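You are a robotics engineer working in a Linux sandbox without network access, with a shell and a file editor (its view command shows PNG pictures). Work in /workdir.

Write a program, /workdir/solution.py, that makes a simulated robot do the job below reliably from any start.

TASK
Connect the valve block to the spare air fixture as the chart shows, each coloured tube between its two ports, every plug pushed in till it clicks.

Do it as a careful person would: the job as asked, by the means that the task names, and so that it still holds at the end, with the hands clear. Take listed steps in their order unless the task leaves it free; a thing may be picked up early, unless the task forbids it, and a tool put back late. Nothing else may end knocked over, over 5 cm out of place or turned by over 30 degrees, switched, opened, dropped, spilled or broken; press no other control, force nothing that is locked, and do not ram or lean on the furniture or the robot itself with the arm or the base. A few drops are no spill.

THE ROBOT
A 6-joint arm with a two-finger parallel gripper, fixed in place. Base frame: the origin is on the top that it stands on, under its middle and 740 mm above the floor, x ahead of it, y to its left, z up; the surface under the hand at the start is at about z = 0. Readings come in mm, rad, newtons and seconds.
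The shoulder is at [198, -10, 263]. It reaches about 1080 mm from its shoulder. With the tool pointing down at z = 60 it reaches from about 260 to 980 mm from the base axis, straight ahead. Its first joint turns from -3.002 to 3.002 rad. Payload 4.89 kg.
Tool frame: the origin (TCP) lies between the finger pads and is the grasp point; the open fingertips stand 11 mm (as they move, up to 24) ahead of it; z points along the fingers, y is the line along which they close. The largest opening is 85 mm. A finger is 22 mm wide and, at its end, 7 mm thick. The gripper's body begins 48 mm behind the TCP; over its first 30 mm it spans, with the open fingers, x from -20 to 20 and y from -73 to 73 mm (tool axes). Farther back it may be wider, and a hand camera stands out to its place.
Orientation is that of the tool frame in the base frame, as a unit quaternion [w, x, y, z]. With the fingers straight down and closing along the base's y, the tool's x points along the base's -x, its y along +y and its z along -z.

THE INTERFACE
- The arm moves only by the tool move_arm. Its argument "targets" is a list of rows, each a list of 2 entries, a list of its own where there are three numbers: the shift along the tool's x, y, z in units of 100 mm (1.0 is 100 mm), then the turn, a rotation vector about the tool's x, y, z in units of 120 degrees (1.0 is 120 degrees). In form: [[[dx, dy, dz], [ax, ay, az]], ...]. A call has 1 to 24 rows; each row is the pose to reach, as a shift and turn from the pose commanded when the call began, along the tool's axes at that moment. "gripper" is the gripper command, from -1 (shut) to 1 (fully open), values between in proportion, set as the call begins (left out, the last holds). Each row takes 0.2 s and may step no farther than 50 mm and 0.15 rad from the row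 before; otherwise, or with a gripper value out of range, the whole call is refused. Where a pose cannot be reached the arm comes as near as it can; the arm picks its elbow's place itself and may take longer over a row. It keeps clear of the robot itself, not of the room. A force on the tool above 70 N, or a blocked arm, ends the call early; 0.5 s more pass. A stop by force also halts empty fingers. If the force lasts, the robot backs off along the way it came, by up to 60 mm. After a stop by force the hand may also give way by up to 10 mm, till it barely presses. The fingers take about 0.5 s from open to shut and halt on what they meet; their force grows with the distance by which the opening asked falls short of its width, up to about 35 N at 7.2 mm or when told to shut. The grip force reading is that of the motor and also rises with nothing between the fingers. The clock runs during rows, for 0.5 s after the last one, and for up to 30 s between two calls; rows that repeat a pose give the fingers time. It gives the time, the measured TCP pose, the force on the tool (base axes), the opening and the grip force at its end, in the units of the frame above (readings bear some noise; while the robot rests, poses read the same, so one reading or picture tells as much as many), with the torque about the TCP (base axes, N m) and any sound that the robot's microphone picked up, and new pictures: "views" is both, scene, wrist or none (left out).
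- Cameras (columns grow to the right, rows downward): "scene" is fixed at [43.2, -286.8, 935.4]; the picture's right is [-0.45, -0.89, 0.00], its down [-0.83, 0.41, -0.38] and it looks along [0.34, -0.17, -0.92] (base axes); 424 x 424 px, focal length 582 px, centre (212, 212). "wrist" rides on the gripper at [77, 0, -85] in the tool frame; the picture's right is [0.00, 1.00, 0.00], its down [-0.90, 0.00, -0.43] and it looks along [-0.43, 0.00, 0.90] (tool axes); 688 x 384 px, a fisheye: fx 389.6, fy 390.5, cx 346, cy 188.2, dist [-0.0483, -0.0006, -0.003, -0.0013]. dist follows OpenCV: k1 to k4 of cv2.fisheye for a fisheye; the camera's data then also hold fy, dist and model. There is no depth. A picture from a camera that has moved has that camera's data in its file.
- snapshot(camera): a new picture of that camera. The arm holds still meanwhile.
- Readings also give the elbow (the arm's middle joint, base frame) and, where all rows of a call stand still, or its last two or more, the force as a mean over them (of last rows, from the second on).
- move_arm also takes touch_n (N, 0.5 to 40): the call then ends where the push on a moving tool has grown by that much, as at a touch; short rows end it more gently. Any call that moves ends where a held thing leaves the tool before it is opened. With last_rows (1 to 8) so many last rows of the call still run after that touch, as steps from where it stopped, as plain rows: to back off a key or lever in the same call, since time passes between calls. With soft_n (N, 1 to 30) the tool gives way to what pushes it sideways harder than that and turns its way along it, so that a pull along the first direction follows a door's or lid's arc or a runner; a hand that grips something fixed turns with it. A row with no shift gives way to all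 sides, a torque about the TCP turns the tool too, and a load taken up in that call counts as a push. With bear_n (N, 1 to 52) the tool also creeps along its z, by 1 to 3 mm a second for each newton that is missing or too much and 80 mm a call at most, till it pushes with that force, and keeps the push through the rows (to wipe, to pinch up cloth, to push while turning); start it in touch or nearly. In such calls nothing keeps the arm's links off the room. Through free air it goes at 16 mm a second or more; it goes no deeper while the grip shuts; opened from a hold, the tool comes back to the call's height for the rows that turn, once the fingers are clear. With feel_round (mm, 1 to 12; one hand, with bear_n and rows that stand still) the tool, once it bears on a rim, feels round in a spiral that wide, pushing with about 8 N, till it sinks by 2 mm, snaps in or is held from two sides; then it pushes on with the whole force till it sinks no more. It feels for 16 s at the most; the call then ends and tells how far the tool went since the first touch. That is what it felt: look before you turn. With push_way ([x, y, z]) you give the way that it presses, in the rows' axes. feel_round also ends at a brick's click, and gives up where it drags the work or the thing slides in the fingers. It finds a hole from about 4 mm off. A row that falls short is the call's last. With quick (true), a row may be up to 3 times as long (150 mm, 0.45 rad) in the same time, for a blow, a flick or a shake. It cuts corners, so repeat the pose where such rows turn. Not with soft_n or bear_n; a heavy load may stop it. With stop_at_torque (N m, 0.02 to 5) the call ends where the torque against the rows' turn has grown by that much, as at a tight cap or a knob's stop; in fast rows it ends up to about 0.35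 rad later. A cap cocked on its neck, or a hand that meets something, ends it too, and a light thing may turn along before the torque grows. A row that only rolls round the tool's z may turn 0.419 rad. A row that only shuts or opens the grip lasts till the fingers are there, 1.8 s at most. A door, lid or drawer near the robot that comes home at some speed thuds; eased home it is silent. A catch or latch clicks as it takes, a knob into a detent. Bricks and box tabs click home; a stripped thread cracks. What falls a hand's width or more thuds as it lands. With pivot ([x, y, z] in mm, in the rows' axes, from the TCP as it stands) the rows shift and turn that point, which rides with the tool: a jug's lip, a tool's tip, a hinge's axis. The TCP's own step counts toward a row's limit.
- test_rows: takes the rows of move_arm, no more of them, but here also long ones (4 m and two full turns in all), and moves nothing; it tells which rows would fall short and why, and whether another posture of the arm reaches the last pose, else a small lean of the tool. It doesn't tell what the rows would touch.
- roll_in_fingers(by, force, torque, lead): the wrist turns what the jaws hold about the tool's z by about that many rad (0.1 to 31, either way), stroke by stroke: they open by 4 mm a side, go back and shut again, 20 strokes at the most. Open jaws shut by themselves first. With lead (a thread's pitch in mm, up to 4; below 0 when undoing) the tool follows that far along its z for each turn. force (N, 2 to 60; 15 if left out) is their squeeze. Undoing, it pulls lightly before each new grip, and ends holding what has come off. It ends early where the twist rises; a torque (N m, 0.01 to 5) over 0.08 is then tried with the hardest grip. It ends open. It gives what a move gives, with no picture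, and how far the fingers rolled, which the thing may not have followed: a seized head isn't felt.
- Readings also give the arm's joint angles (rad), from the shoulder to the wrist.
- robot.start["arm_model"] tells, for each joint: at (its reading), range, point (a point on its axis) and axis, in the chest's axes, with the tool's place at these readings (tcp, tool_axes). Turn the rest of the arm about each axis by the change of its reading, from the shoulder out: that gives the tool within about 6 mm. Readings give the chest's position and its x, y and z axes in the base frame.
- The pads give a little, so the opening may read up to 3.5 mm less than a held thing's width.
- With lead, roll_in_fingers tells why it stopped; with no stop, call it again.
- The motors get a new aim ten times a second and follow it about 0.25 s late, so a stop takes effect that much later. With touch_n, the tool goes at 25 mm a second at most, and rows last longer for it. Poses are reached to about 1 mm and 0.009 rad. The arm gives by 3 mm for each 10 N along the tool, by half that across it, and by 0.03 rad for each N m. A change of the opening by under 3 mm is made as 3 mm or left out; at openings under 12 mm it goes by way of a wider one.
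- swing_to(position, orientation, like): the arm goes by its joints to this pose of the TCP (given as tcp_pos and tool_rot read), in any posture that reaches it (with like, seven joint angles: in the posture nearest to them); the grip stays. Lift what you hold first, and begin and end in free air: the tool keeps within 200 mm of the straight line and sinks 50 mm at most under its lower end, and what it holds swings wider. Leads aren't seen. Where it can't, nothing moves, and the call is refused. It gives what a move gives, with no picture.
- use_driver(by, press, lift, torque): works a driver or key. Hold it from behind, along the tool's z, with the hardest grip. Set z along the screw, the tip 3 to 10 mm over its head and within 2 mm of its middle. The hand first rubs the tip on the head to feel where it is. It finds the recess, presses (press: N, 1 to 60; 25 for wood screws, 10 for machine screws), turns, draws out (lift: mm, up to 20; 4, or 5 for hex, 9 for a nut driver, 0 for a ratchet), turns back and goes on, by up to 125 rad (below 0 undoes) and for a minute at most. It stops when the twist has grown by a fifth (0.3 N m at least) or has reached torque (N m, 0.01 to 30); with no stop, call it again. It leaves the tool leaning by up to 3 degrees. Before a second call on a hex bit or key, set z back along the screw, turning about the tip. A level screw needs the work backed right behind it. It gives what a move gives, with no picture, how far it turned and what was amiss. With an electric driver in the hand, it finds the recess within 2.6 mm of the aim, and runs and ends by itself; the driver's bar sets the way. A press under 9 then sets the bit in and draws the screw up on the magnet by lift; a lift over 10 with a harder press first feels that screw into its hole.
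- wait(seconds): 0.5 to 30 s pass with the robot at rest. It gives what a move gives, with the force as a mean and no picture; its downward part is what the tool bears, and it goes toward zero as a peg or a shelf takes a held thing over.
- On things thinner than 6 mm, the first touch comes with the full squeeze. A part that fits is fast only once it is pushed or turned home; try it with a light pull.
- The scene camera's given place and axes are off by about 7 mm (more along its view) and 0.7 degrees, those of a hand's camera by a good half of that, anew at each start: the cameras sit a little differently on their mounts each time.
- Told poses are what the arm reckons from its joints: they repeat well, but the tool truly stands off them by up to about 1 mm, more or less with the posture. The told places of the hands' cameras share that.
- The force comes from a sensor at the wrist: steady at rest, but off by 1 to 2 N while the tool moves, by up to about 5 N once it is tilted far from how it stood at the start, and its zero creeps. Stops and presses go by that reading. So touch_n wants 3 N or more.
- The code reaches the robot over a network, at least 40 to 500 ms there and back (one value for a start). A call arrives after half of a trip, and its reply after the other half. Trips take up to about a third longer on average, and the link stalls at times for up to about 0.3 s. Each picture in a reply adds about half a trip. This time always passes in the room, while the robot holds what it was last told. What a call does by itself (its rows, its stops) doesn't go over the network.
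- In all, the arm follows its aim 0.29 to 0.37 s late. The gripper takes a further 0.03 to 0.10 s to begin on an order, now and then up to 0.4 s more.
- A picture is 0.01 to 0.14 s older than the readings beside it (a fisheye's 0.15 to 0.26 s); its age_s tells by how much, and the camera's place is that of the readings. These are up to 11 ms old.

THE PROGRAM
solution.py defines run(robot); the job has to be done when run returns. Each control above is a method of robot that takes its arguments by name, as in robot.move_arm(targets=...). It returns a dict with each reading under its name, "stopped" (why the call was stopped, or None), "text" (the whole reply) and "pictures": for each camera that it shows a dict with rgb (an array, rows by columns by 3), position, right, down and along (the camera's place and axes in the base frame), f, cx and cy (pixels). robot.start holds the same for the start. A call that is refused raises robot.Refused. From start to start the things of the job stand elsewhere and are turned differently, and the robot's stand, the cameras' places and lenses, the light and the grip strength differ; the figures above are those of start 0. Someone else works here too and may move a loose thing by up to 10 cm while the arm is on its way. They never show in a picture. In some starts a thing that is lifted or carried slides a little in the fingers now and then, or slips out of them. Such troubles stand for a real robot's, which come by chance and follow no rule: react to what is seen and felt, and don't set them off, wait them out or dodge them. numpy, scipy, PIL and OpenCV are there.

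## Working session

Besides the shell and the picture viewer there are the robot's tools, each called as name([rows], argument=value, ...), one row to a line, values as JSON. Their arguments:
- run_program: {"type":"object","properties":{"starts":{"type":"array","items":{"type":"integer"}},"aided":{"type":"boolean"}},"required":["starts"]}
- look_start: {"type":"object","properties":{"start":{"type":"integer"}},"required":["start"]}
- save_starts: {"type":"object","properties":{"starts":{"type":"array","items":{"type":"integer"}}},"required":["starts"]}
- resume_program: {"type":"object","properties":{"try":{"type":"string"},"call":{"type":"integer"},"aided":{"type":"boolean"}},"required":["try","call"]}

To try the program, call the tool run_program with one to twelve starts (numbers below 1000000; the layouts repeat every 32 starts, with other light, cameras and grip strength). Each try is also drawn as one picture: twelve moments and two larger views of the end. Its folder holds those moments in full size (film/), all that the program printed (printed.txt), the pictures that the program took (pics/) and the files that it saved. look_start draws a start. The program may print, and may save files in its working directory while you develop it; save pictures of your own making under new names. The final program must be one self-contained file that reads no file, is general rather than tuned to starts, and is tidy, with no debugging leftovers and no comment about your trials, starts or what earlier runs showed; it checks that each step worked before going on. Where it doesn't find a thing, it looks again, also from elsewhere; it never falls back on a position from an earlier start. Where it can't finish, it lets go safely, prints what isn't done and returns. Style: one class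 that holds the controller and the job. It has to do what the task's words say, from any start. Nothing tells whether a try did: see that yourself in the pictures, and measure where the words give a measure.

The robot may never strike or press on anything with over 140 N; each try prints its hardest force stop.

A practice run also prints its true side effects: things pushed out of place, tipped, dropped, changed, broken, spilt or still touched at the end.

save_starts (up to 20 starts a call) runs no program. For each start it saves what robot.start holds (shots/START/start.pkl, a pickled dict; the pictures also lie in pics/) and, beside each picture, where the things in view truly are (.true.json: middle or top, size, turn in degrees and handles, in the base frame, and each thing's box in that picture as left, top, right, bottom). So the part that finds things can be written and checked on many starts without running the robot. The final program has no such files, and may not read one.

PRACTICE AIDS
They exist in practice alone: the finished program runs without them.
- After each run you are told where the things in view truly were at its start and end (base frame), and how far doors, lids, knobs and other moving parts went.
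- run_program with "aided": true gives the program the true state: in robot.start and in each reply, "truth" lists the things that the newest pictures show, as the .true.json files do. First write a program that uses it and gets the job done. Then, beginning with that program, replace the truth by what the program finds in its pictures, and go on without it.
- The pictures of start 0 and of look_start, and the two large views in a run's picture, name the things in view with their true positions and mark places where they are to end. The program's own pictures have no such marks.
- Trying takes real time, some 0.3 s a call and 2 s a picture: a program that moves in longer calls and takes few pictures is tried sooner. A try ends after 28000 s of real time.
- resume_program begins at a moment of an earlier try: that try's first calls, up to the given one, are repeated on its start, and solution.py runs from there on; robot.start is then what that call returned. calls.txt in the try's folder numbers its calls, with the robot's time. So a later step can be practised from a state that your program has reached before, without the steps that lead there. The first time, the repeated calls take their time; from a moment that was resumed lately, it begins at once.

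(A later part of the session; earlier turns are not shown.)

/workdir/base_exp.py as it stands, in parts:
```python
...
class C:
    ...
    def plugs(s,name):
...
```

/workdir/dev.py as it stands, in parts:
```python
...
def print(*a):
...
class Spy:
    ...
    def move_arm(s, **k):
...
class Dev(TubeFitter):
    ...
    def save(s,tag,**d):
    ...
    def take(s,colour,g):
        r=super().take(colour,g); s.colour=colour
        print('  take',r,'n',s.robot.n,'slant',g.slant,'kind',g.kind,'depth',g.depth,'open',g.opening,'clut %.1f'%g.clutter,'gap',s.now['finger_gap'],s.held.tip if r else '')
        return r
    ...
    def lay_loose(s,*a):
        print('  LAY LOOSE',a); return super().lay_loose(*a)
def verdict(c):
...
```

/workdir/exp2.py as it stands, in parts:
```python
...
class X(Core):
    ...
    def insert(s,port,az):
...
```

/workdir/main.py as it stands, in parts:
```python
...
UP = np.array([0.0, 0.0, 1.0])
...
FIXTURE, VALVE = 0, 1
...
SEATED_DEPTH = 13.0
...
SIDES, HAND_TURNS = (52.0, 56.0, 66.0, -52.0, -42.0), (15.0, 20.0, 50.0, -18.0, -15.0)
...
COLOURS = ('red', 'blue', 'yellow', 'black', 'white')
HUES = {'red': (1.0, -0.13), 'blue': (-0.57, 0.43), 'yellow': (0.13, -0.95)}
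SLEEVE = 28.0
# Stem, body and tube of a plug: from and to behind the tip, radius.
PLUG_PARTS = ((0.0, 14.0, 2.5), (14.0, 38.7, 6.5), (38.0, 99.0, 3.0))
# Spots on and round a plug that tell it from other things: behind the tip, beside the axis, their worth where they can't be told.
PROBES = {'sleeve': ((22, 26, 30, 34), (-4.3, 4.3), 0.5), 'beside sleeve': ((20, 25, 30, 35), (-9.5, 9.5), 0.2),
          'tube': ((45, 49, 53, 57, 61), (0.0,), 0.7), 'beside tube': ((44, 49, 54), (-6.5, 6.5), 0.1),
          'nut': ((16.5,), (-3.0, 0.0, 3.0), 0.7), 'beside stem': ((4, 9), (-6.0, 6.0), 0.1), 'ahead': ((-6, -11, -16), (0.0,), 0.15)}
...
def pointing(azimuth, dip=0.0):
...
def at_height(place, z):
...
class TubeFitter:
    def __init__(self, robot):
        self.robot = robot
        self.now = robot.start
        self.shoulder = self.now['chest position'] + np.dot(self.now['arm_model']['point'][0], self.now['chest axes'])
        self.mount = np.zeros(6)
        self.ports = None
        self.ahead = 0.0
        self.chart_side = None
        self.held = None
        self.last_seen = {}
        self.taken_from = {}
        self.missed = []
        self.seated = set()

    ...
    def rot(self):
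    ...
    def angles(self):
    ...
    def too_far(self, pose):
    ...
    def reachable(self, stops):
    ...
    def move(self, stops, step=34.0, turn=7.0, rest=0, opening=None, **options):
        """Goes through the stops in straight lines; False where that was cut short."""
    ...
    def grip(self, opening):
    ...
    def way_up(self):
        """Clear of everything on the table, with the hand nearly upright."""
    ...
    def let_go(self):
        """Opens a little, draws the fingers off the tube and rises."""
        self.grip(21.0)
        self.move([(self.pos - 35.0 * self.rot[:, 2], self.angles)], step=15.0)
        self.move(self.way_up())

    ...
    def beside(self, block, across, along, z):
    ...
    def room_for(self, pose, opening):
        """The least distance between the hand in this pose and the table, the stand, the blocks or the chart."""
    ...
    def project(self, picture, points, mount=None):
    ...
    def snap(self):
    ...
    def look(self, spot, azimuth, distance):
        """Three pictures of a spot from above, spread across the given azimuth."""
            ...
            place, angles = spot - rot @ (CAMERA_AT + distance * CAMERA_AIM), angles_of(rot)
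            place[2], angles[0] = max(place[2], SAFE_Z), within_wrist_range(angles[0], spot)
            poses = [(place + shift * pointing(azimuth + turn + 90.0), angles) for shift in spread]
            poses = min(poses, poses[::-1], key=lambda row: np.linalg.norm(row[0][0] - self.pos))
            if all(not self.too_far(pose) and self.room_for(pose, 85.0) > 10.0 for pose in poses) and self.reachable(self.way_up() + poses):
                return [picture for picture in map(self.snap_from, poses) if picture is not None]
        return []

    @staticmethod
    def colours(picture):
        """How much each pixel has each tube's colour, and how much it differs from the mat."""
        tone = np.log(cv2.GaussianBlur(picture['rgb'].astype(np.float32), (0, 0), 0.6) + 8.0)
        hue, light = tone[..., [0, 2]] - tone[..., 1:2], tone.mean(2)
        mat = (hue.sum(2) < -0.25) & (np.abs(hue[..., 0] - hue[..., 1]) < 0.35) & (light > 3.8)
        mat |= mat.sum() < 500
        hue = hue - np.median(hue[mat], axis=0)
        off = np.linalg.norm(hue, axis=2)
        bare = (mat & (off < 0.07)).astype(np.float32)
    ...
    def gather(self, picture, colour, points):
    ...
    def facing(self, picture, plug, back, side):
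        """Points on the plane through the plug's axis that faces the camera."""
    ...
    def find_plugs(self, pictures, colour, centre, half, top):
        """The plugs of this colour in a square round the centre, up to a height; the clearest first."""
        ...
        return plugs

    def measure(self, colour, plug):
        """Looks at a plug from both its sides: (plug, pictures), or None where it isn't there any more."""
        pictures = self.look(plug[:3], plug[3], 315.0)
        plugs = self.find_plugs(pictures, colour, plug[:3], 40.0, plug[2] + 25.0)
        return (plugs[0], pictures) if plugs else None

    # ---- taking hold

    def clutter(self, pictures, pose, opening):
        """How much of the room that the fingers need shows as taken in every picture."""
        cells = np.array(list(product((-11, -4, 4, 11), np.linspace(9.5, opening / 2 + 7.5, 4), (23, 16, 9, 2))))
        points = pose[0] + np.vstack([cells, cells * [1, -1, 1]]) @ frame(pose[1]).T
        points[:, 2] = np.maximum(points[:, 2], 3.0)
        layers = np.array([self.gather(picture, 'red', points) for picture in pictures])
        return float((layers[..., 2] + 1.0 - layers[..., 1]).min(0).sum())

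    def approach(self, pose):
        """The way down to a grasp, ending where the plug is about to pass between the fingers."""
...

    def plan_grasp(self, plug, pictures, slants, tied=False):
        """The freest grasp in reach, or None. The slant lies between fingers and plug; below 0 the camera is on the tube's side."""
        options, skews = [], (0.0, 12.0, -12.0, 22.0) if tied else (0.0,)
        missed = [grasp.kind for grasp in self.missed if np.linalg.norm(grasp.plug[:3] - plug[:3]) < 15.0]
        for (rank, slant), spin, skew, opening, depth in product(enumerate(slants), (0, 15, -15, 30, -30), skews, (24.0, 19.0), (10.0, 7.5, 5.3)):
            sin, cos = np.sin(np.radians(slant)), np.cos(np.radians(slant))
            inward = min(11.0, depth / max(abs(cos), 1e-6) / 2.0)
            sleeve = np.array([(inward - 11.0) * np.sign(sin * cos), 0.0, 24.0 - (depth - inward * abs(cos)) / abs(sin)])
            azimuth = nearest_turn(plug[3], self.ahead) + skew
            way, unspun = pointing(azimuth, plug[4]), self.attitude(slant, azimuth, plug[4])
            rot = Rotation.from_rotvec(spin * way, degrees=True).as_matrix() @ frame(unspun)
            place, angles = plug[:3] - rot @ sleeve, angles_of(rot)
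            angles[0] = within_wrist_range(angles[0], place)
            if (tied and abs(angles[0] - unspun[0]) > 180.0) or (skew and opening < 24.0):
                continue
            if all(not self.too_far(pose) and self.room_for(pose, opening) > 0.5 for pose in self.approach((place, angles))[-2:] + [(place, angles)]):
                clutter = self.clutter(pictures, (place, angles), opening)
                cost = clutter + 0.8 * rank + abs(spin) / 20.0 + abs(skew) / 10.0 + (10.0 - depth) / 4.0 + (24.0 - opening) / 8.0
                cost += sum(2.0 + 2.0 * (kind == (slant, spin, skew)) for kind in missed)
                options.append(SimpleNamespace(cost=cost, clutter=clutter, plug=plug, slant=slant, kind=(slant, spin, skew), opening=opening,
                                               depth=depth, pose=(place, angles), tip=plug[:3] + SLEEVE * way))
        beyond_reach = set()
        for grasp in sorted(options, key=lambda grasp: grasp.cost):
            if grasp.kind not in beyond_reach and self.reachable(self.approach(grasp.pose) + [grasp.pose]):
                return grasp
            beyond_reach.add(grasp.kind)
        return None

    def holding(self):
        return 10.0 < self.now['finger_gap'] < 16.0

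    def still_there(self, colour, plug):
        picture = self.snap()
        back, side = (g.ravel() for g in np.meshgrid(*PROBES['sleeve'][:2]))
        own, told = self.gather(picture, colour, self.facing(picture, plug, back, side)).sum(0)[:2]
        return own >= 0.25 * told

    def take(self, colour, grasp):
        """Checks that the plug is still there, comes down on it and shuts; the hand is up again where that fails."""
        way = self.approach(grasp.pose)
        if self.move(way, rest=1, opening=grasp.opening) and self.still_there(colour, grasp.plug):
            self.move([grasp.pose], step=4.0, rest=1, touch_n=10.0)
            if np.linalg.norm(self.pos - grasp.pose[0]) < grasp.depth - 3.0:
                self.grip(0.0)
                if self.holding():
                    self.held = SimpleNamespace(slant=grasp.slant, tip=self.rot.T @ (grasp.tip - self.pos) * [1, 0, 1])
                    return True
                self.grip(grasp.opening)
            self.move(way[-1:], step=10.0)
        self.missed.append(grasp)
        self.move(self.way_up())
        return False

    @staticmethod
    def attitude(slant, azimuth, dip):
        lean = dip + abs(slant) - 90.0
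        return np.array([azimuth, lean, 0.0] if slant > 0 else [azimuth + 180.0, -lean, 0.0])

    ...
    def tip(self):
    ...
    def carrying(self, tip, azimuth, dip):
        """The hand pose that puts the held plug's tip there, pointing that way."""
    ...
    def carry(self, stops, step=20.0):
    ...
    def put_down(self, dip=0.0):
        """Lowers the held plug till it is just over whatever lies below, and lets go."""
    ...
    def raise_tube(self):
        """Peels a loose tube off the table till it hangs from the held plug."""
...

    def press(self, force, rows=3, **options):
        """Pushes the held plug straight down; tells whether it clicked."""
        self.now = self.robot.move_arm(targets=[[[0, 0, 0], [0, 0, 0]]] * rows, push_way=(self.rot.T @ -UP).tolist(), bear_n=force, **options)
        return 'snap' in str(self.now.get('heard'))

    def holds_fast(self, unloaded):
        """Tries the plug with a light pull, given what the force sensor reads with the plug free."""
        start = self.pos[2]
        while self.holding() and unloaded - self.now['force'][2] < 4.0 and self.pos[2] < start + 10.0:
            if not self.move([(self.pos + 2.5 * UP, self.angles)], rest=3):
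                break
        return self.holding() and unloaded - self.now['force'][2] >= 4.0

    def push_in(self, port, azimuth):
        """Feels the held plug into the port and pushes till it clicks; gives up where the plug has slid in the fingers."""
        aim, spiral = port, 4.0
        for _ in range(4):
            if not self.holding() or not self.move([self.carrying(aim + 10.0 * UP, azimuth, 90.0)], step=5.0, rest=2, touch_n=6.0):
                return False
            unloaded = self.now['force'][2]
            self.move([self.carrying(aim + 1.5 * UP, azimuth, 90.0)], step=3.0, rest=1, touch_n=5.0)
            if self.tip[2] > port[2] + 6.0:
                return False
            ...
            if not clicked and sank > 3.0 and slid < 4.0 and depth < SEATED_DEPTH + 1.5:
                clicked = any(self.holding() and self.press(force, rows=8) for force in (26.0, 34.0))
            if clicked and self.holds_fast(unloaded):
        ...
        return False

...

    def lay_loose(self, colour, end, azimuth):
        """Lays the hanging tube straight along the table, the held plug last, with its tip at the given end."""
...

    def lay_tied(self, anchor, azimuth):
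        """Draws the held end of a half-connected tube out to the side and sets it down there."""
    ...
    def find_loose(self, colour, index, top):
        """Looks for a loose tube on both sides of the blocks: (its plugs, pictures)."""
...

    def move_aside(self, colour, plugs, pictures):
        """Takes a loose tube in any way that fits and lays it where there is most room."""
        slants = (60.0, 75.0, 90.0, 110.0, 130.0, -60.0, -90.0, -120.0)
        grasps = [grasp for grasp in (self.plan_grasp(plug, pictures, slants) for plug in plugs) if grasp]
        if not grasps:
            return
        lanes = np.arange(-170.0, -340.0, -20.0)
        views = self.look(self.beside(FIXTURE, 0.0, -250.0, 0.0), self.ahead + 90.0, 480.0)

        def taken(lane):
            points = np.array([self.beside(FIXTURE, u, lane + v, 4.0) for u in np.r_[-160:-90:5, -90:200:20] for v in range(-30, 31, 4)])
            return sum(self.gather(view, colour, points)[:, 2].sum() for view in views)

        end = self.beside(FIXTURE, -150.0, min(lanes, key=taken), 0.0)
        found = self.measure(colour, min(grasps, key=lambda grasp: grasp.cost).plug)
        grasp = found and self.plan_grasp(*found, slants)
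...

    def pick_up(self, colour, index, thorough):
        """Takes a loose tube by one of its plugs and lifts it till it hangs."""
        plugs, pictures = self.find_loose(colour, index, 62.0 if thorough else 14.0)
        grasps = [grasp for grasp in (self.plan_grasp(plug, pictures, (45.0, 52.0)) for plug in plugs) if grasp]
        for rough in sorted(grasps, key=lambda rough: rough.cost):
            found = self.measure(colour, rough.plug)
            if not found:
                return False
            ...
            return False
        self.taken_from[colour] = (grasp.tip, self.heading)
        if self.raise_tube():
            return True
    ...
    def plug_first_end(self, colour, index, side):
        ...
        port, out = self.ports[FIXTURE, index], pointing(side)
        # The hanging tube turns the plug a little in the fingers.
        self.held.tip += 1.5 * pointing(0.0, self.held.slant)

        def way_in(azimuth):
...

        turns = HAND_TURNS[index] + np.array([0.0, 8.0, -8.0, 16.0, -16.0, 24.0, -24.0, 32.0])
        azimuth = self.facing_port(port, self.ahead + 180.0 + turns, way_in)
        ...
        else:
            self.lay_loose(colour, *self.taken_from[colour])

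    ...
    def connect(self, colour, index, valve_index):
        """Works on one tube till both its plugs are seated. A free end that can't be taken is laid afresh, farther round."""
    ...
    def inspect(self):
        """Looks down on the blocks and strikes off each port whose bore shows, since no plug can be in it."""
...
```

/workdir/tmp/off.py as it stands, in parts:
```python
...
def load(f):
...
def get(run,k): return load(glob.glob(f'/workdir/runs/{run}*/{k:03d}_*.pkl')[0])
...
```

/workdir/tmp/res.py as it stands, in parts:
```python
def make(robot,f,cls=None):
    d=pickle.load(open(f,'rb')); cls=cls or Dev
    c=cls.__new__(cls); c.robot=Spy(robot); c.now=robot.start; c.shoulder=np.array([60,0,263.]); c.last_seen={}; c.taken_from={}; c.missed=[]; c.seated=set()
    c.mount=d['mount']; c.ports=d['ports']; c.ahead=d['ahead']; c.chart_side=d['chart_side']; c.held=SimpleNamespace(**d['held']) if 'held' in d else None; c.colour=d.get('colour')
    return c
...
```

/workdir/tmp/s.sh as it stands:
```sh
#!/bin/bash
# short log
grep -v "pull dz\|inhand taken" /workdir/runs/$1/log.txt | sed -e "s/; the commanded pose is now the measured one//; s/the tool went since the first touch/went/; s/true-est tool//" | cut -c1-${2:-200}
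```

```bash
cd /workdir && python3 - <<'E'
s=open('main.py').read()
def rep(a,b,n=1):
    global s
    assert s.count(a)==n,(a,s.count(a))
    s=s.replace(a,b)
def between(a,b,new):
    global s
    i=s.index(a); j=s.index(b,i); s=s[:i]+new+s[j:]

rep("SLEEVE = 28.0\n","SLEEVE = 28.0\nPLUG_WIDTH, TUBE_WIDTH = 13.0, 6.0\n")
rep("        self.taken_from = {}\n","        self.lanes = {}\n")

# tracing the tube behind a plug, lanes
rep("""    # ---- taking hold
""","""    def trace(self, pictures, colour, plug):
        \"\"\"Follows a lying tube back from its plug: some spots on it, each given as a plug is.\"\"\"
        place, azimuth, spots = at_height(plug[:3] - 15.0 * pointing(plug[3]), TUBE_WIDTH / 2.0), plug[3], []
        for _ in range(5):
            turns = azimuth + np.arange(-24.0, 25.0, 2.0)
            lines = place - np.arange(4.0, 30.0, 2.0)[:, None] * pointing(turns)[:, None]
            own, told = np.moveaxis(sum(self.gather(picture, colour, lines) for picture in pictures).sum(1)[:, :2], 1, 0)
            shares = ndimage.gaussian_filter1d(own / np.maximum(told, 20.0), 2.0)
            if shares.max() < 0.35:
                break
            azimuth = turns[shares.argmax()]
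            place = place - 20.0 * pointing(azimuth)
            spots.append(np.r_[place, azimuth, 0.0])
        return spots[1:]

    def free_lanes(self, pictures, colour):
        \"\"\"Where beside the blocks this tube can be laid, the emptiest place first; what no picture shows counts as crowded.\"\"\"
        def crowding(lane):
            points = np.array([self.beside(FIXTURE, u, lane + v, 4.0) for u in np.r_[-160:-90:5, -90:200:20] for v in range(-30, 31, 4)])
            own, _, thing, free = np.array([self.gather(picture, colour, points) for picture in pictures]).T
            return np.mean(((thing * (1.0 - own)).sum(1) + 0.05) / (free.sum(1) + 0.2))

        return sorted(np.r_[150.0:280.0:20.0, -150.0:-320.0:-20.0], key=crowding)

    # ---- taking hold
""")

rep("def clutter(self, pictures, pose, opening):","def clutter(self, pictures, pose, width, opening):")
rep("np.linspace(9.5, opening / 2 + 7.5, 4)","np.linspace(width / 2 + 3.0, opening / 2 + 7.5, 4)")
rep("def plan_grasp(self, plug, pictures, slants, tied=False):","def plan_grasp(self, plug, pictures, slants, tied=False, width=PLUG_WIDTH):")
rep("""        for (rank, slant), spin, skew, opening, depth in product(enumerate(slants), (0, 15, -15, 30, -30), skews, (24.0, 19.0), (10.0, 7.5, 5.3)):
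""","""        depths = (10.0, 7.5, 5.3) if width == PLUG_WIDTH else (2.2,)
        for (rank, slant), spin, skew, tight, depth in product(enumerate(slants), (0, 15, -15, 30, -30), skews, (False, True), depths):
            opening = width + (6.0 if tight else 11.0)
""")
rep("or (skew and opening < 24.0):","or (skew and tight):")
rep("clutter = self.clutter(pictures, (place, angles), opening)","clutter = self.clutter(pictures, (place, angles), width, opening)")
rep("(10.0 - depth) / 4.0 + (24.0 - opening) / 8.0","(10.0 - depth) / 4.0 + 0.6 * tight")
rep("depth=depth, pose=(place, angles), tip=plug[:3] + SLEEVE * way))","width=width, depth=depth, pose=(place, angles), tip=plug[:3] + SLEEVE * way))")
between("    def holding(self):","    @staticmethod\n    def attitude",'''    def holding(self):
        return self.held is not None and -3.5 < self.now['finger_gap'] - self.held.width < 3.0

    def still_there(self, colour, grasp):
        picture = self.snap()
        back, side = (g.ravel() for g in np.meshgrid(PROBES['sleeve'][0], np.array([-1.0, 1.0]) * (grasp.width / 2.0 - 2.2)))
        own, told = self.gather(picture, colour, self.facing(picture, grasp.plug, back, side)).sum(0)[:2]
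        return own >= 0.25 * told

    def shut_on(self, tip, slant, width):
        self.grip(0.0 if width == PLUG_WIDTH else 2.0)
        self.held = SimpleNamespace(tip=self.rot.T @ (tip - self.pos) * [1, 0, 1], slant=slant, width=width)
        return self.holding()

    def take(self, colour, grasp):
        """Checks that the plug is still there, comes down on it and shuts; the hand is up again where that fails."""
        way = self.approach(grasp.pose)
        if self.move(way, rest=1, opening=grasp.opening) and self.still_there(colour, grasp):
            self.move([grasp.pose], step=4.0, rest=1, touch_n=10.0)
            if np.linalg.norm(self.pos - grasp.pose[0]) < max(grasp.depth - 3.0, 1.8):
                if self.shut_on(grasp.tip, grasp.slant, grasp.width):
                    return True
                self.grip(grasp.opening)
            self.move(way[-1:], step=10.0)
        self.missed.append(grasp)
        self.move(self.way_up())
        return False

''')
between("    def press(self","    def holds_fast",'''    def press(self, force, shift=np.zeros(3), rows=3, **options):
        """Pushes the held plug straight down while the hand shifts sideways; tells whether it clicked."""
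        steps = [[(self.rot.T @ shift * min(row / 5.0, 1.0) / 100.0).tolist(), [0, 0, 0]] for row in range(1, rows + 1)]
        self.now = self.robot.move_arm(targets=steps, push_way=(self.rot.T @ -UP).tolist(), pivot=self.held.tip.tolist(), bear_n=force, **options)
        return 'snap' in str(self.now.get('heard'))

    def rock(self, azimuth):
        """Pushes ever harder while moving the hand to and fro, which frees a plug that is cocked in its bore."""
        strokes = ((20.0, 2.5), (20.0, -5.0), (26.0, 6.0), (26.0, -7.0), (34.0, 3.5))
        return any(self.holding() and self.press(force, shift * pointing(azimuth), rows=7) for force, shift in strokes)

''')
rep("clicked = any(self.holding() and self.press(force, rows=8) for force in (26.0, 34.0))","clicked = self.rock(azimuth)")
rep("""            self.grip(0.0)
            self.held = SimpleNamespace(slant=angles[1], tip=self.rot.T @ (port - SEATED_DEPTH * UP - self.pos) * [1, 0, 1])
            if self.carry([(place + 25.0 * UP, angles)], step=3.0) and self.carry([self.carrying(at_height(port, 380.0), angles[0], 75.0)]):
                return True
""","""            if (self.shut_on(port - SEATED_DEPTH * UP, angles[1], PLUG_WIDTH) and self.carry([(place + 25.0 * UP, angles)], step=3.0)
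                    and self.carry([self.carrying(at_height(port, 380.0), angles[0], 75.0)])):
                return True
""")
between("    def lay_loose(self","    def lay_tied",'''    def lay_loose(self, colour):
        """Lays the hanging tube straight along the emptiest lane in reach, the held end last."""
        if self.holding() and self.carry([(at_height(self.pos, 430.0), self.angles * [1.0, 0.2, 0.0])]):
            azimuth, upright = self.ahead + np.copysign(180.0, self.held.slant), 90.0 - abs(self.held.slant)
            stops = ((280.0, 400.0, upright), (280.0, 330.0, 0.8 * upright), (140.0, 150.0, 0.0), (0.0, 35.0, 0.0), (0.0, 14.0, 0.0))
            for lane, end in product(self.lanes[colour], (-150.0, -110.0)):
                route = [self.carrying(self.beside(FIXTURE, end + run, lane, z), azimuth, dip) for run, z, dip in stops]
                if not self.too_far(route[-1]) and all(self.room_for(pose, 21.0) > 1.0 for pose in route) and self.reachable(route):
                    self.carry(route[:-1])
                    self.last_seen[colour] = self.beside(FIXTURE, end + 160.0, lane, 0.0)
                    break
        self.put_down()

''')
between("    def move_aside(self","    def pick_up",'''    def move_aside(self, colour, plugs, pictures):
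        """Takes a loose tube in any way that fits, by a plug or behind it, and lays it where there is most room."""
        other_side = -np.sign((plugs[0][:3] - self.ports[FIXTURE, 2]) @ pointing(self.ahead + 90.0))
        views = self.look(self.beside(FIXTURE, 30.0, 210.0 * other_side, 0.0), self.ahead + 90.0, 480.0)
        self.lanes[colour] = self.free_lanes(pictures + views, colour)
        for plug, close in filter(None, (self.measure(colour, plug) for plug in plugs)):
            grasps = [self.plan_grasp(plug, close, (60.0, 75.0, 90.0, 110.0, 130.0, -60.0, -90.0, -120.0))]
            grasps += [self.plan_grasp(spot, close, (90.0, -90.0), width=TUBE_WIDTH) for spot in self.trace(close, colour, plug)]
            grasp = min(filter(None, grasps), key=lambda grasp: grasp.cost, default=None)
            if grasp and grasp.clutter < 12.0 and self.take(colour, grasp):
                self.raise_tube()
                self.lay_loose(colour)
                return

''')
rep("""        plugs, pictures = self.find_loose(colour, index, 62.0 if thorough else 14.0)
""","""        plugs, pictures = self.find_loose(colour, index, 62.0 if thorough else 14.0)
        if not plugs:
            return False
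        self.lanes[colour] = self.free_lanes(pictures, colour)
""")
rep("        self.taken_from[colour] = (grasp.tip, self.heading)\n","")
rep("""        # The hanging tube turns the plug a little in the fingers.
        self.held.tip += 1.5 * pointing(0.0, self.held.slant)
""","")
rep("""        turns = HAND_TURNS[index] + np.array(""","""        room = 20.0 if self.seated & {(FIXTURE, index - 1), (FIXTURE, index + 1)} else 90.0
        turns = np.clip(HAND_TURNS[index], -room, room) + np.array(""")
rep("self.lay_loose(colour, *self.taken_from[colour])","self.lay_loose(colour)")
rep('''        self.grip(21.0)
        self.move([(self.pos - 35.0''','''        self.grip(21.0)
        self.held = None
        self.move([(self.pos - 35.0''')
open('main.py','w').write(s)
d=open('dev.py').read()
d=d.replace("print('  LAY LOOSE',a); return super().lay_loose(*a)","print('  LAY LOOSE',s.lanes[a[0]][:5]); r=super().lay_loose(*a); print('  laid',s.last_seen.get(a[0]),'n',s.robot.n); return r")
d=d.replace("'open',g.opening,","'open',g.opening,'w',g.width,")
open('dev.py','w').write(d)
r=open('tmp/res.py').read().replace("c.taken_from={}","c.lanes={k:list(np.r_[-230.0:-320.0:-20.0]) for k in COLOURS}").replace("SimpleNamespace(**d['held'])","SimpleNamespace(**dict(dict(width=13.),**d['held']))")
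open('tmp/res.py','w').write(r)
E
grep -n "self.held" main.py | cut -c1-170; sed -n '/def lay_tied/,/def swing/p' main.py
cat > tmp/z3.py <<'E'
import sys,time; sys.path.insert(0,'/workdir/tmp')
from off import *
ims=[]
for run,k in (('030_start5',7),('030_start5',60),('030_start9',25),('030_start9',10)):
    c,d=get(run,k); col=d['colour']; pl=c.find_plugs(d['pictures'],col,d['centre'],d['half'],d['top'])[0]
    sp=c.trace(d['pictures'],col,pl); p=d['pictures'][1]
    c.reachable=lambda s:True
    t=time.time(); g=[c.plan_grasp(s,d['pictures'],(90.,-90.),width=6.) for s in sp]; print([x and (round(x.clutter,1),x.kind,x.opening) for x in g],time.time()-t)
    im=cv2.resize(p['rgb'],None,fx=2,fy=2)
    for s in sp:
        a,b=(c.project(p,np.array([s[:3],s[:3]+8*pointing(s[3])]))*2+.5).astype(int); cv2.line(im,tuple(map(int,a)),tuple(map(int,b)),(255,0,255),1); cv2.circle(im,tuple(map(int,a)),2,(255,0,255),-1)
    ims.append(im[100:650,500:870])
c,d=get('030_start5',3); t=time.time(); print(c.free_lanes(d['pictures'],'white'),time.time()-t,c.ports[0,2])
Image.fromarray(np.hstack(ims)).save('tmp/a.png')
E
python3 tmp/z3.py
```

```text
106:        self.held = None
196:        self.held = None
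636:        return self.held is not None and -3.5 < self.now['finger_gap'] - self.held.width < 3.0
646:        self.held = SimpleNamespace(tip=self.rot.T @ (tip - self.pos) * [1, 0, 1], slant=slant, width=width)
670:        return self.pos + self.rot @ self.held.tip
674:        return self.angles[0] - 180.0 * (self.held.slant < 0)
678:        angles = self.attitude(self.held.slant, azimuth, dip)
679:        return tip - frame(angles) @ self.held.tip, angles
692:        tip, azimuth, upright = self.tip, self.heading, 90.0 - abs(self.held.slant)
712:        self.now = self.robot.move_arm(targets=steps, push_way=(self.rot.T @ -UP).tolist(), pivot=self.held.tip.tolist(), bear_n=force, **options)
772:            azimuth, upright = self.ahead + np.copysign(180.0, self.held.slant), 90.0 - abs(self.held.slant)
    def lay_tied(self, anchor, azimuth):
        """Draws the held end of a half-connected tube out to the side and sets it down there."""
        if self.holding():
            stops = ((235.0, 170.0, 0.0), (262.0, 80.0, 5.0), (248.0, 45.0, 15.0))
            self.carry(self.swing(anchor, azimuth)
                       + [self.carrying(at_height(anchor + radius * pointing(azimuth), z), azimuth, dip) for radius, z, dip in stops])
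        self.put_down(dip=20.0)

    def swing(self, anchor, azimuth):
[(5.4, (90.0, 0, 0.0), 12.0), (0.5, (90.0, 0, 0.0), 17.0), (1.0, (90.0, 0, 0.0), 17.0), (2.4, (90.0, 0, 0.0), 17.0)] 0.16042828559875488
[None, None, None, None] 0.10158681869506836
[(0.0, (90.0, 0, 0.0), 17.0), (0.0, (90.0, 0, 0.0), 17.0), (0.0, (90.0, 0, 0.0), 17.0), (0.3, (90.0, 0, 0.0), 17.0)] 0.12476730346679688
[(0.0, (90.0, 0, 0.0), 17.0), (3.5, (90.0, 0, 0.0), 17.0), (7.8, (90.0, 0, 0.0), 17.0), (8.7, (90.0, 0, 0.0), 17.0)] 0.1445155143737793
[np.float64(270.0), np.float64(250.0), np.float64(230.0), np.float64(150.0), np.float64(210.0), np.float64(170.0), np.float64(190.0), np.float64(-190.0), np.float64(-210.0), np.float64(-230.0), np.float64(-250.0), np.float64(-270.0), np.float64(-290.0), np.float64(-310.0), np.float64(-150.0), np.float64(-170.0)] 0.5310111045837402 [ 280.  -543.4   53.2]
```

View /workdir/tmp/a.png

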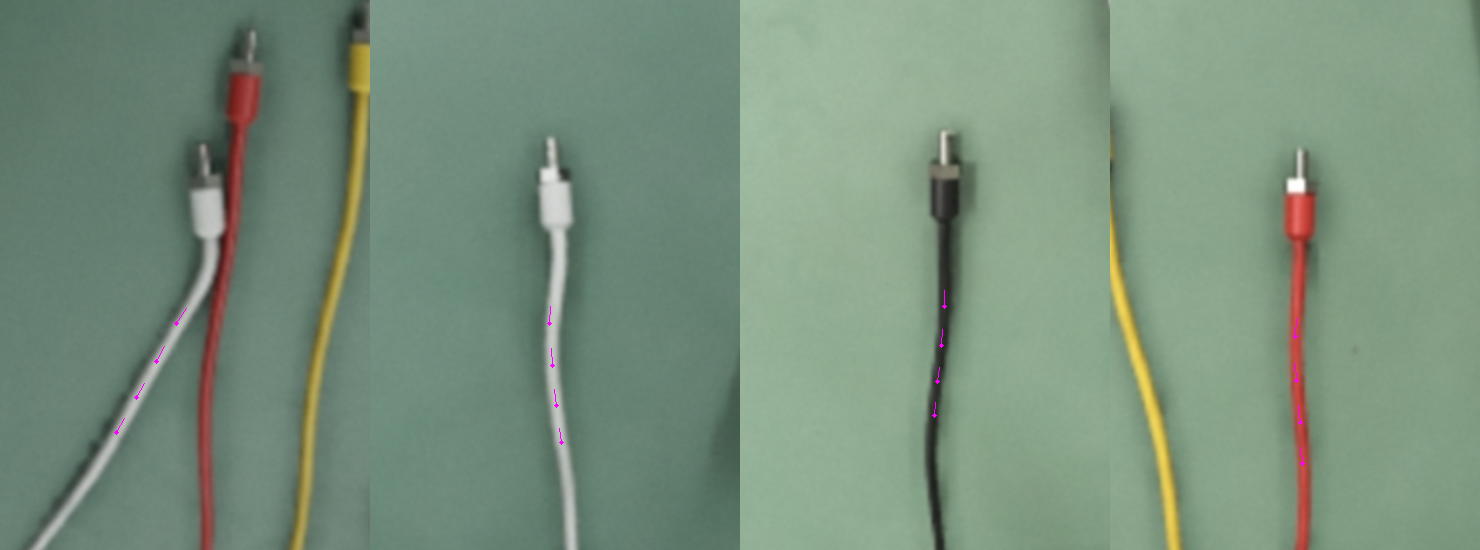

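```bash
cd /workdir && python3 - <<'E'
s=open('main.py').read()
def rep(a,b,n=1):
    global s
    assert s.count(a)==n,(a,s.count(a))
    s=s.replace(a,b)
rep("""        return self.held is not None and -3.5 < self.now['finger_gap'] - self.held.width < 3.0
""","""        return self.held is not None and 1.5 < self.now['finger_gap'] < PLUG_WIDTH + 3.0

    def holding_plug(self):
        return self.holding() and self.now['finger_gap'] > PLUG_WIDTH - 3.0
""")
rep("""    def shut_on(self, tip, slant, width):
        self.grip(0.0 if width == PLUG_WIDTH else 2.0)
        self.held = SimpleNamespace(tip=self.rot.T @ (tip - self.pos) * [1, 0, 1], slant=slant, width=width)
        return self.holding()
""","""    def shut_on(self, tip, slant, width):
        self.grip(0.0)
        self.held = SimpleNamespace(tip=self.rot.T @ (tip - self.pos) * [1, 0, 1], slant=slant)
        return self.holding_plug() if width == PLUG_WIDTH else self.holding()
""")
rep("return any(self.holding() and self.press(force, shift","return any(self.holding_plug() and self.press(force, shift")
rep("while self.holding() and unloaded","while self.holding_plug() and unloaded")
rep("return self.holding() and unloaded","return self.holding_plug() and unloaded")
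rep("if not self.holding() or not self.move([self.carrying(aim + 10.0","if not self.holding_plug() or not self.move([self.carrying(aim + 10.0")
open('main.py','w').write(s)
E
sed -i 's/dict(dict(width=13.),\*\*d\[.held.\])/d["held"]/' tmp/res.py
cat > tmp/e8.py <<'E'

def run(robot):
    c=make(robot,'/workdir/tmp/st5.pkl'); c.held=None; c.shoulder = c.now['chest position'] + np.dot(pickle.load(open('/workdir/shots/5/start.pkl','rb'))['arm_model']['point'][0], c.now['chest axes'])
    c.connect('white',2,4); c.inspect()
E
ls shots | tr '\n' ' '; cat main.py dev.py tmp/res.py tmp/e8.py > solution.py; sed -n 72,77p runs/030_start5/calls.txt | cut -c1-150
```

```text
0 1 10 11 12 13 14 15 16 17 18 19 2 20 21 22 23 24 25 26 27 28 29 3 30 31 32 33 34 35 36 37 38 39 4 40 41 42 43 44 45 46 47 48 49 5 50 51 6 7 8 9 72 194.6 s move_arm
73 196.2 s move_arm
74 197.8 s move_arm
75 199.6 s move_arm
76 199.9 s test_rows
77 204.3 s move_arm
```

resume_program(try="030_start5", call=75, aided=true)

```text
start 5: the program ran to its end; ended at 431 s after 121 calls; force stops 0; side effects: none; picture: runs/041_start5/film.png
truly, at the start (base frame, mm): red air tube middle [323.0, -340.0, 4.0]; red plug middle [467.0, -331.0, 6.0], turned -86.0 degrees; red plug middle [180.0, -353.0, 6.0], turned -86.0 degrees; blue air tube middle [268.0, -698.0, 4.0]; blue plug middle [412.0, -710.0, 6.0], turned -96.0 degrees; blue plug middle [125.0, -682.0, 6.0], turned -96.0 degrees; yellow air tube middle [345.0, -385.0, 4.0]; yellow plug middle [489.0, -379.0, 6.0], turned -87.0 degrees; yellow plug middle [201.0, -395.0, 6.0], turned -87.0 degrees; black air tube middle [308.0, -764.0, 4.0]; black plug middle [451.0, -785.0, 6.0], turned -99.0 degrees; black plug middle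 [166.0, -739.0, 6.0], turned -99.0 degrees; white air tube middle [303.0, -252.0, 4.0]; white plug middle [441.0, -294.0, 6.0], turned -106.0 degrees; white plug middle [164.0, -214.0, 6.0], turned -106.0 degrees
truly, at the end (base frame, mm): red air tube middle [323.0, -339.0, 4.0]; red plug middle [467.0, -331.0, 6.0], turned -88.0 degrees; red plug middle [180.0, -353.0, 6.0], turned -86.0 degrees; blue air tube middle [268.0, -698.0, 4.0]; blue plug middle [412.0, -710.0, 6.0], turned -96.0 degrees; blue plug middle [125.0, -682.0, 6.0], turned -96.0 degrees; yellow air tube middle [345.0, -386.0, 4.0]; yellow plug middle [489.0, -379.0, 6.0], turned -85.0 degrees; yellow plug middle [201.0, -395.0, 6.0], turned -87.0 degrees; black air tube middle [308.0, -764.0, 4.0]; black plug middle [451.0, -785.0, 6.0], turned -99.0 degrees; black plug middle [166.0, -739.0, 6.0], turned -99.0 degrees; white air tube middle [339.0, -580.0, 134.0]; white plug middle [280.0, -545.0, 60.0], turned 76.0 degrees; white plug middle [385.0, -617.0, 63.0], turned 47.0 degrees
```

```bash
cd /workdir && tmp/s.sh 041_start5 190
```

```text
== first white n 0 t 199.6
  find 1 white 330.0 n 7  0.99 [ 164. -221.    6.  143.    0.] err [1.2 1.6 0.2] dip 0 | 0.99 [ 410. -321.    6.   10.    0.] err [0.6 1.5 0.2] dip -1 
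    plan [ 164. -221.    6.  143.    0.] None
    plan [ 410. -321.    6.   10.    0.] 26.6
  find 2 white 40.0 n 15  0.93 [ 409. -321.    6.  370.   -0.] err [0.3 1.5 0.2] dip -1 
    plan [ 409. -321.    6.  370.   -0.] 8.4
  ASIDE white
  find 3 white 40.0 n 30  0.87 [ 163. -221.    6.  142.   -0.] err [0.6 1.8 0.2] dip 0 
    plan [ 163. -221.    6.  142.   -0.] None
  take True n 38 slant 90.0 kind (90.0, 0, 0.0) depth 2.2 open 17.0 w 6.0 clut 0.0 gap 4.8 [27.6  0.  21.5]
  LAY LOOSE [np.float64(-290.0), np.float64(-310.0), np.float64(270.0), np.float64(-270.0), np.float64(250.0)]
  laid [ 289.7 -833.4    0. ] n 48
== first white n 48 t 282.3
  find 4 white 330.0 n 55  0.85 [ 313. -835.    6.   23.   -0.] err [-2.   1.2  0.2] dip 0 
    plan [ 313. -835.    6.   23.   -0.] 5.3
  find 5 white 40.0 n 63  0.86 [ 314. -835.    6.   24.   -0.] err [-1.   1.7  0.2] dip 0 
  take True n 68 slant 52.0 kind (52.0, 0, 0.0) depth 5.3 open 24.0 w 13.0 clut 0.0 gap 13.9 [15.2 -0.  38.4]
    inhand over n 75  [ 0.9 -0.8 -0.7] tilt 0 est 0
   ! call 78 t 348.7 pos [ 266.5 -560.1   74.4] F [-1.2, -0.5, 1.3] gap 13.9 ['went: [-0.1, -0.3, -10.6]', 'heard: snap']
  push True n 79 az 230 tip-port [  0.2  -0.4 -13.2] ang [230.1  52.2   0. ]
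== second white n 82 t 356.7
  find 7 white 150.0 n 90  0.95 [ 468. -457.   17.   55.   32.] err [-0.5  1.2 -0.2] dip 0 | 0.55 [ 437. -428.   64.   79.    4.] err [-33.3  32.9  50.4] dip -28 | 0.45 [ 495. -444.   90.   
  find 8 white 40.0 n 97  0.95 [ 468. -457.   17.   54.   33.] err [-0.3  1.4  0.1] dip 1 
   ! call 101 t 389.2 pos [ 467.6 -458.    36.4] F [-0.4, -0.4, 0.4] gap 24.5 ['stopped in row 8: the force on the tool changed by as much as was asked; the commanded pose now lies on the ro
  take True n 102 slant 35.0 kind (35.0, 0, 0.0) depth 10.0 open 24.0 w 13.0 clut 0.0 gap 12.4 [10.3 -0.  41.2]
    inhand over n 107  [ 0.3 -0.9 -0.9] tilt 3 est 0
   ! call 110 t 412.0 pos [ 399.4 -620.9   81.8] F [0.8, -1.7, 1.4] gap 12.4 ['went: [0.7, -0.7, -10.2]', 'heard: snap']
  push True n 111 az -15 tip-port [ -0.6  -1.7 -14.7] ang [-15.4  35.9  -0.5]
inspect n 121 t 430.6 struck set()
```

```bash
cd /workdir && cp main.py tmp/main_v4.py && cat main.py dev.py > solution.py && cat > tmp/u.sh <<'E'
#!/bin/bash
# only the unusual lines of each log of a run
for d in /workdir/runs/$1_start*; do echo "#### $(basename $d)"; /workdir/tmp/s.sh $(basename $d) ${2:-150} | grep -v "went.*snap'\]" | grep -v "^== \|^  find\|take True\|push True\|inhand over\|^chart {\|^survey True\|^    plan"; done
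E
chmod +x tmp/u.sh
```

```text
(no output)
```

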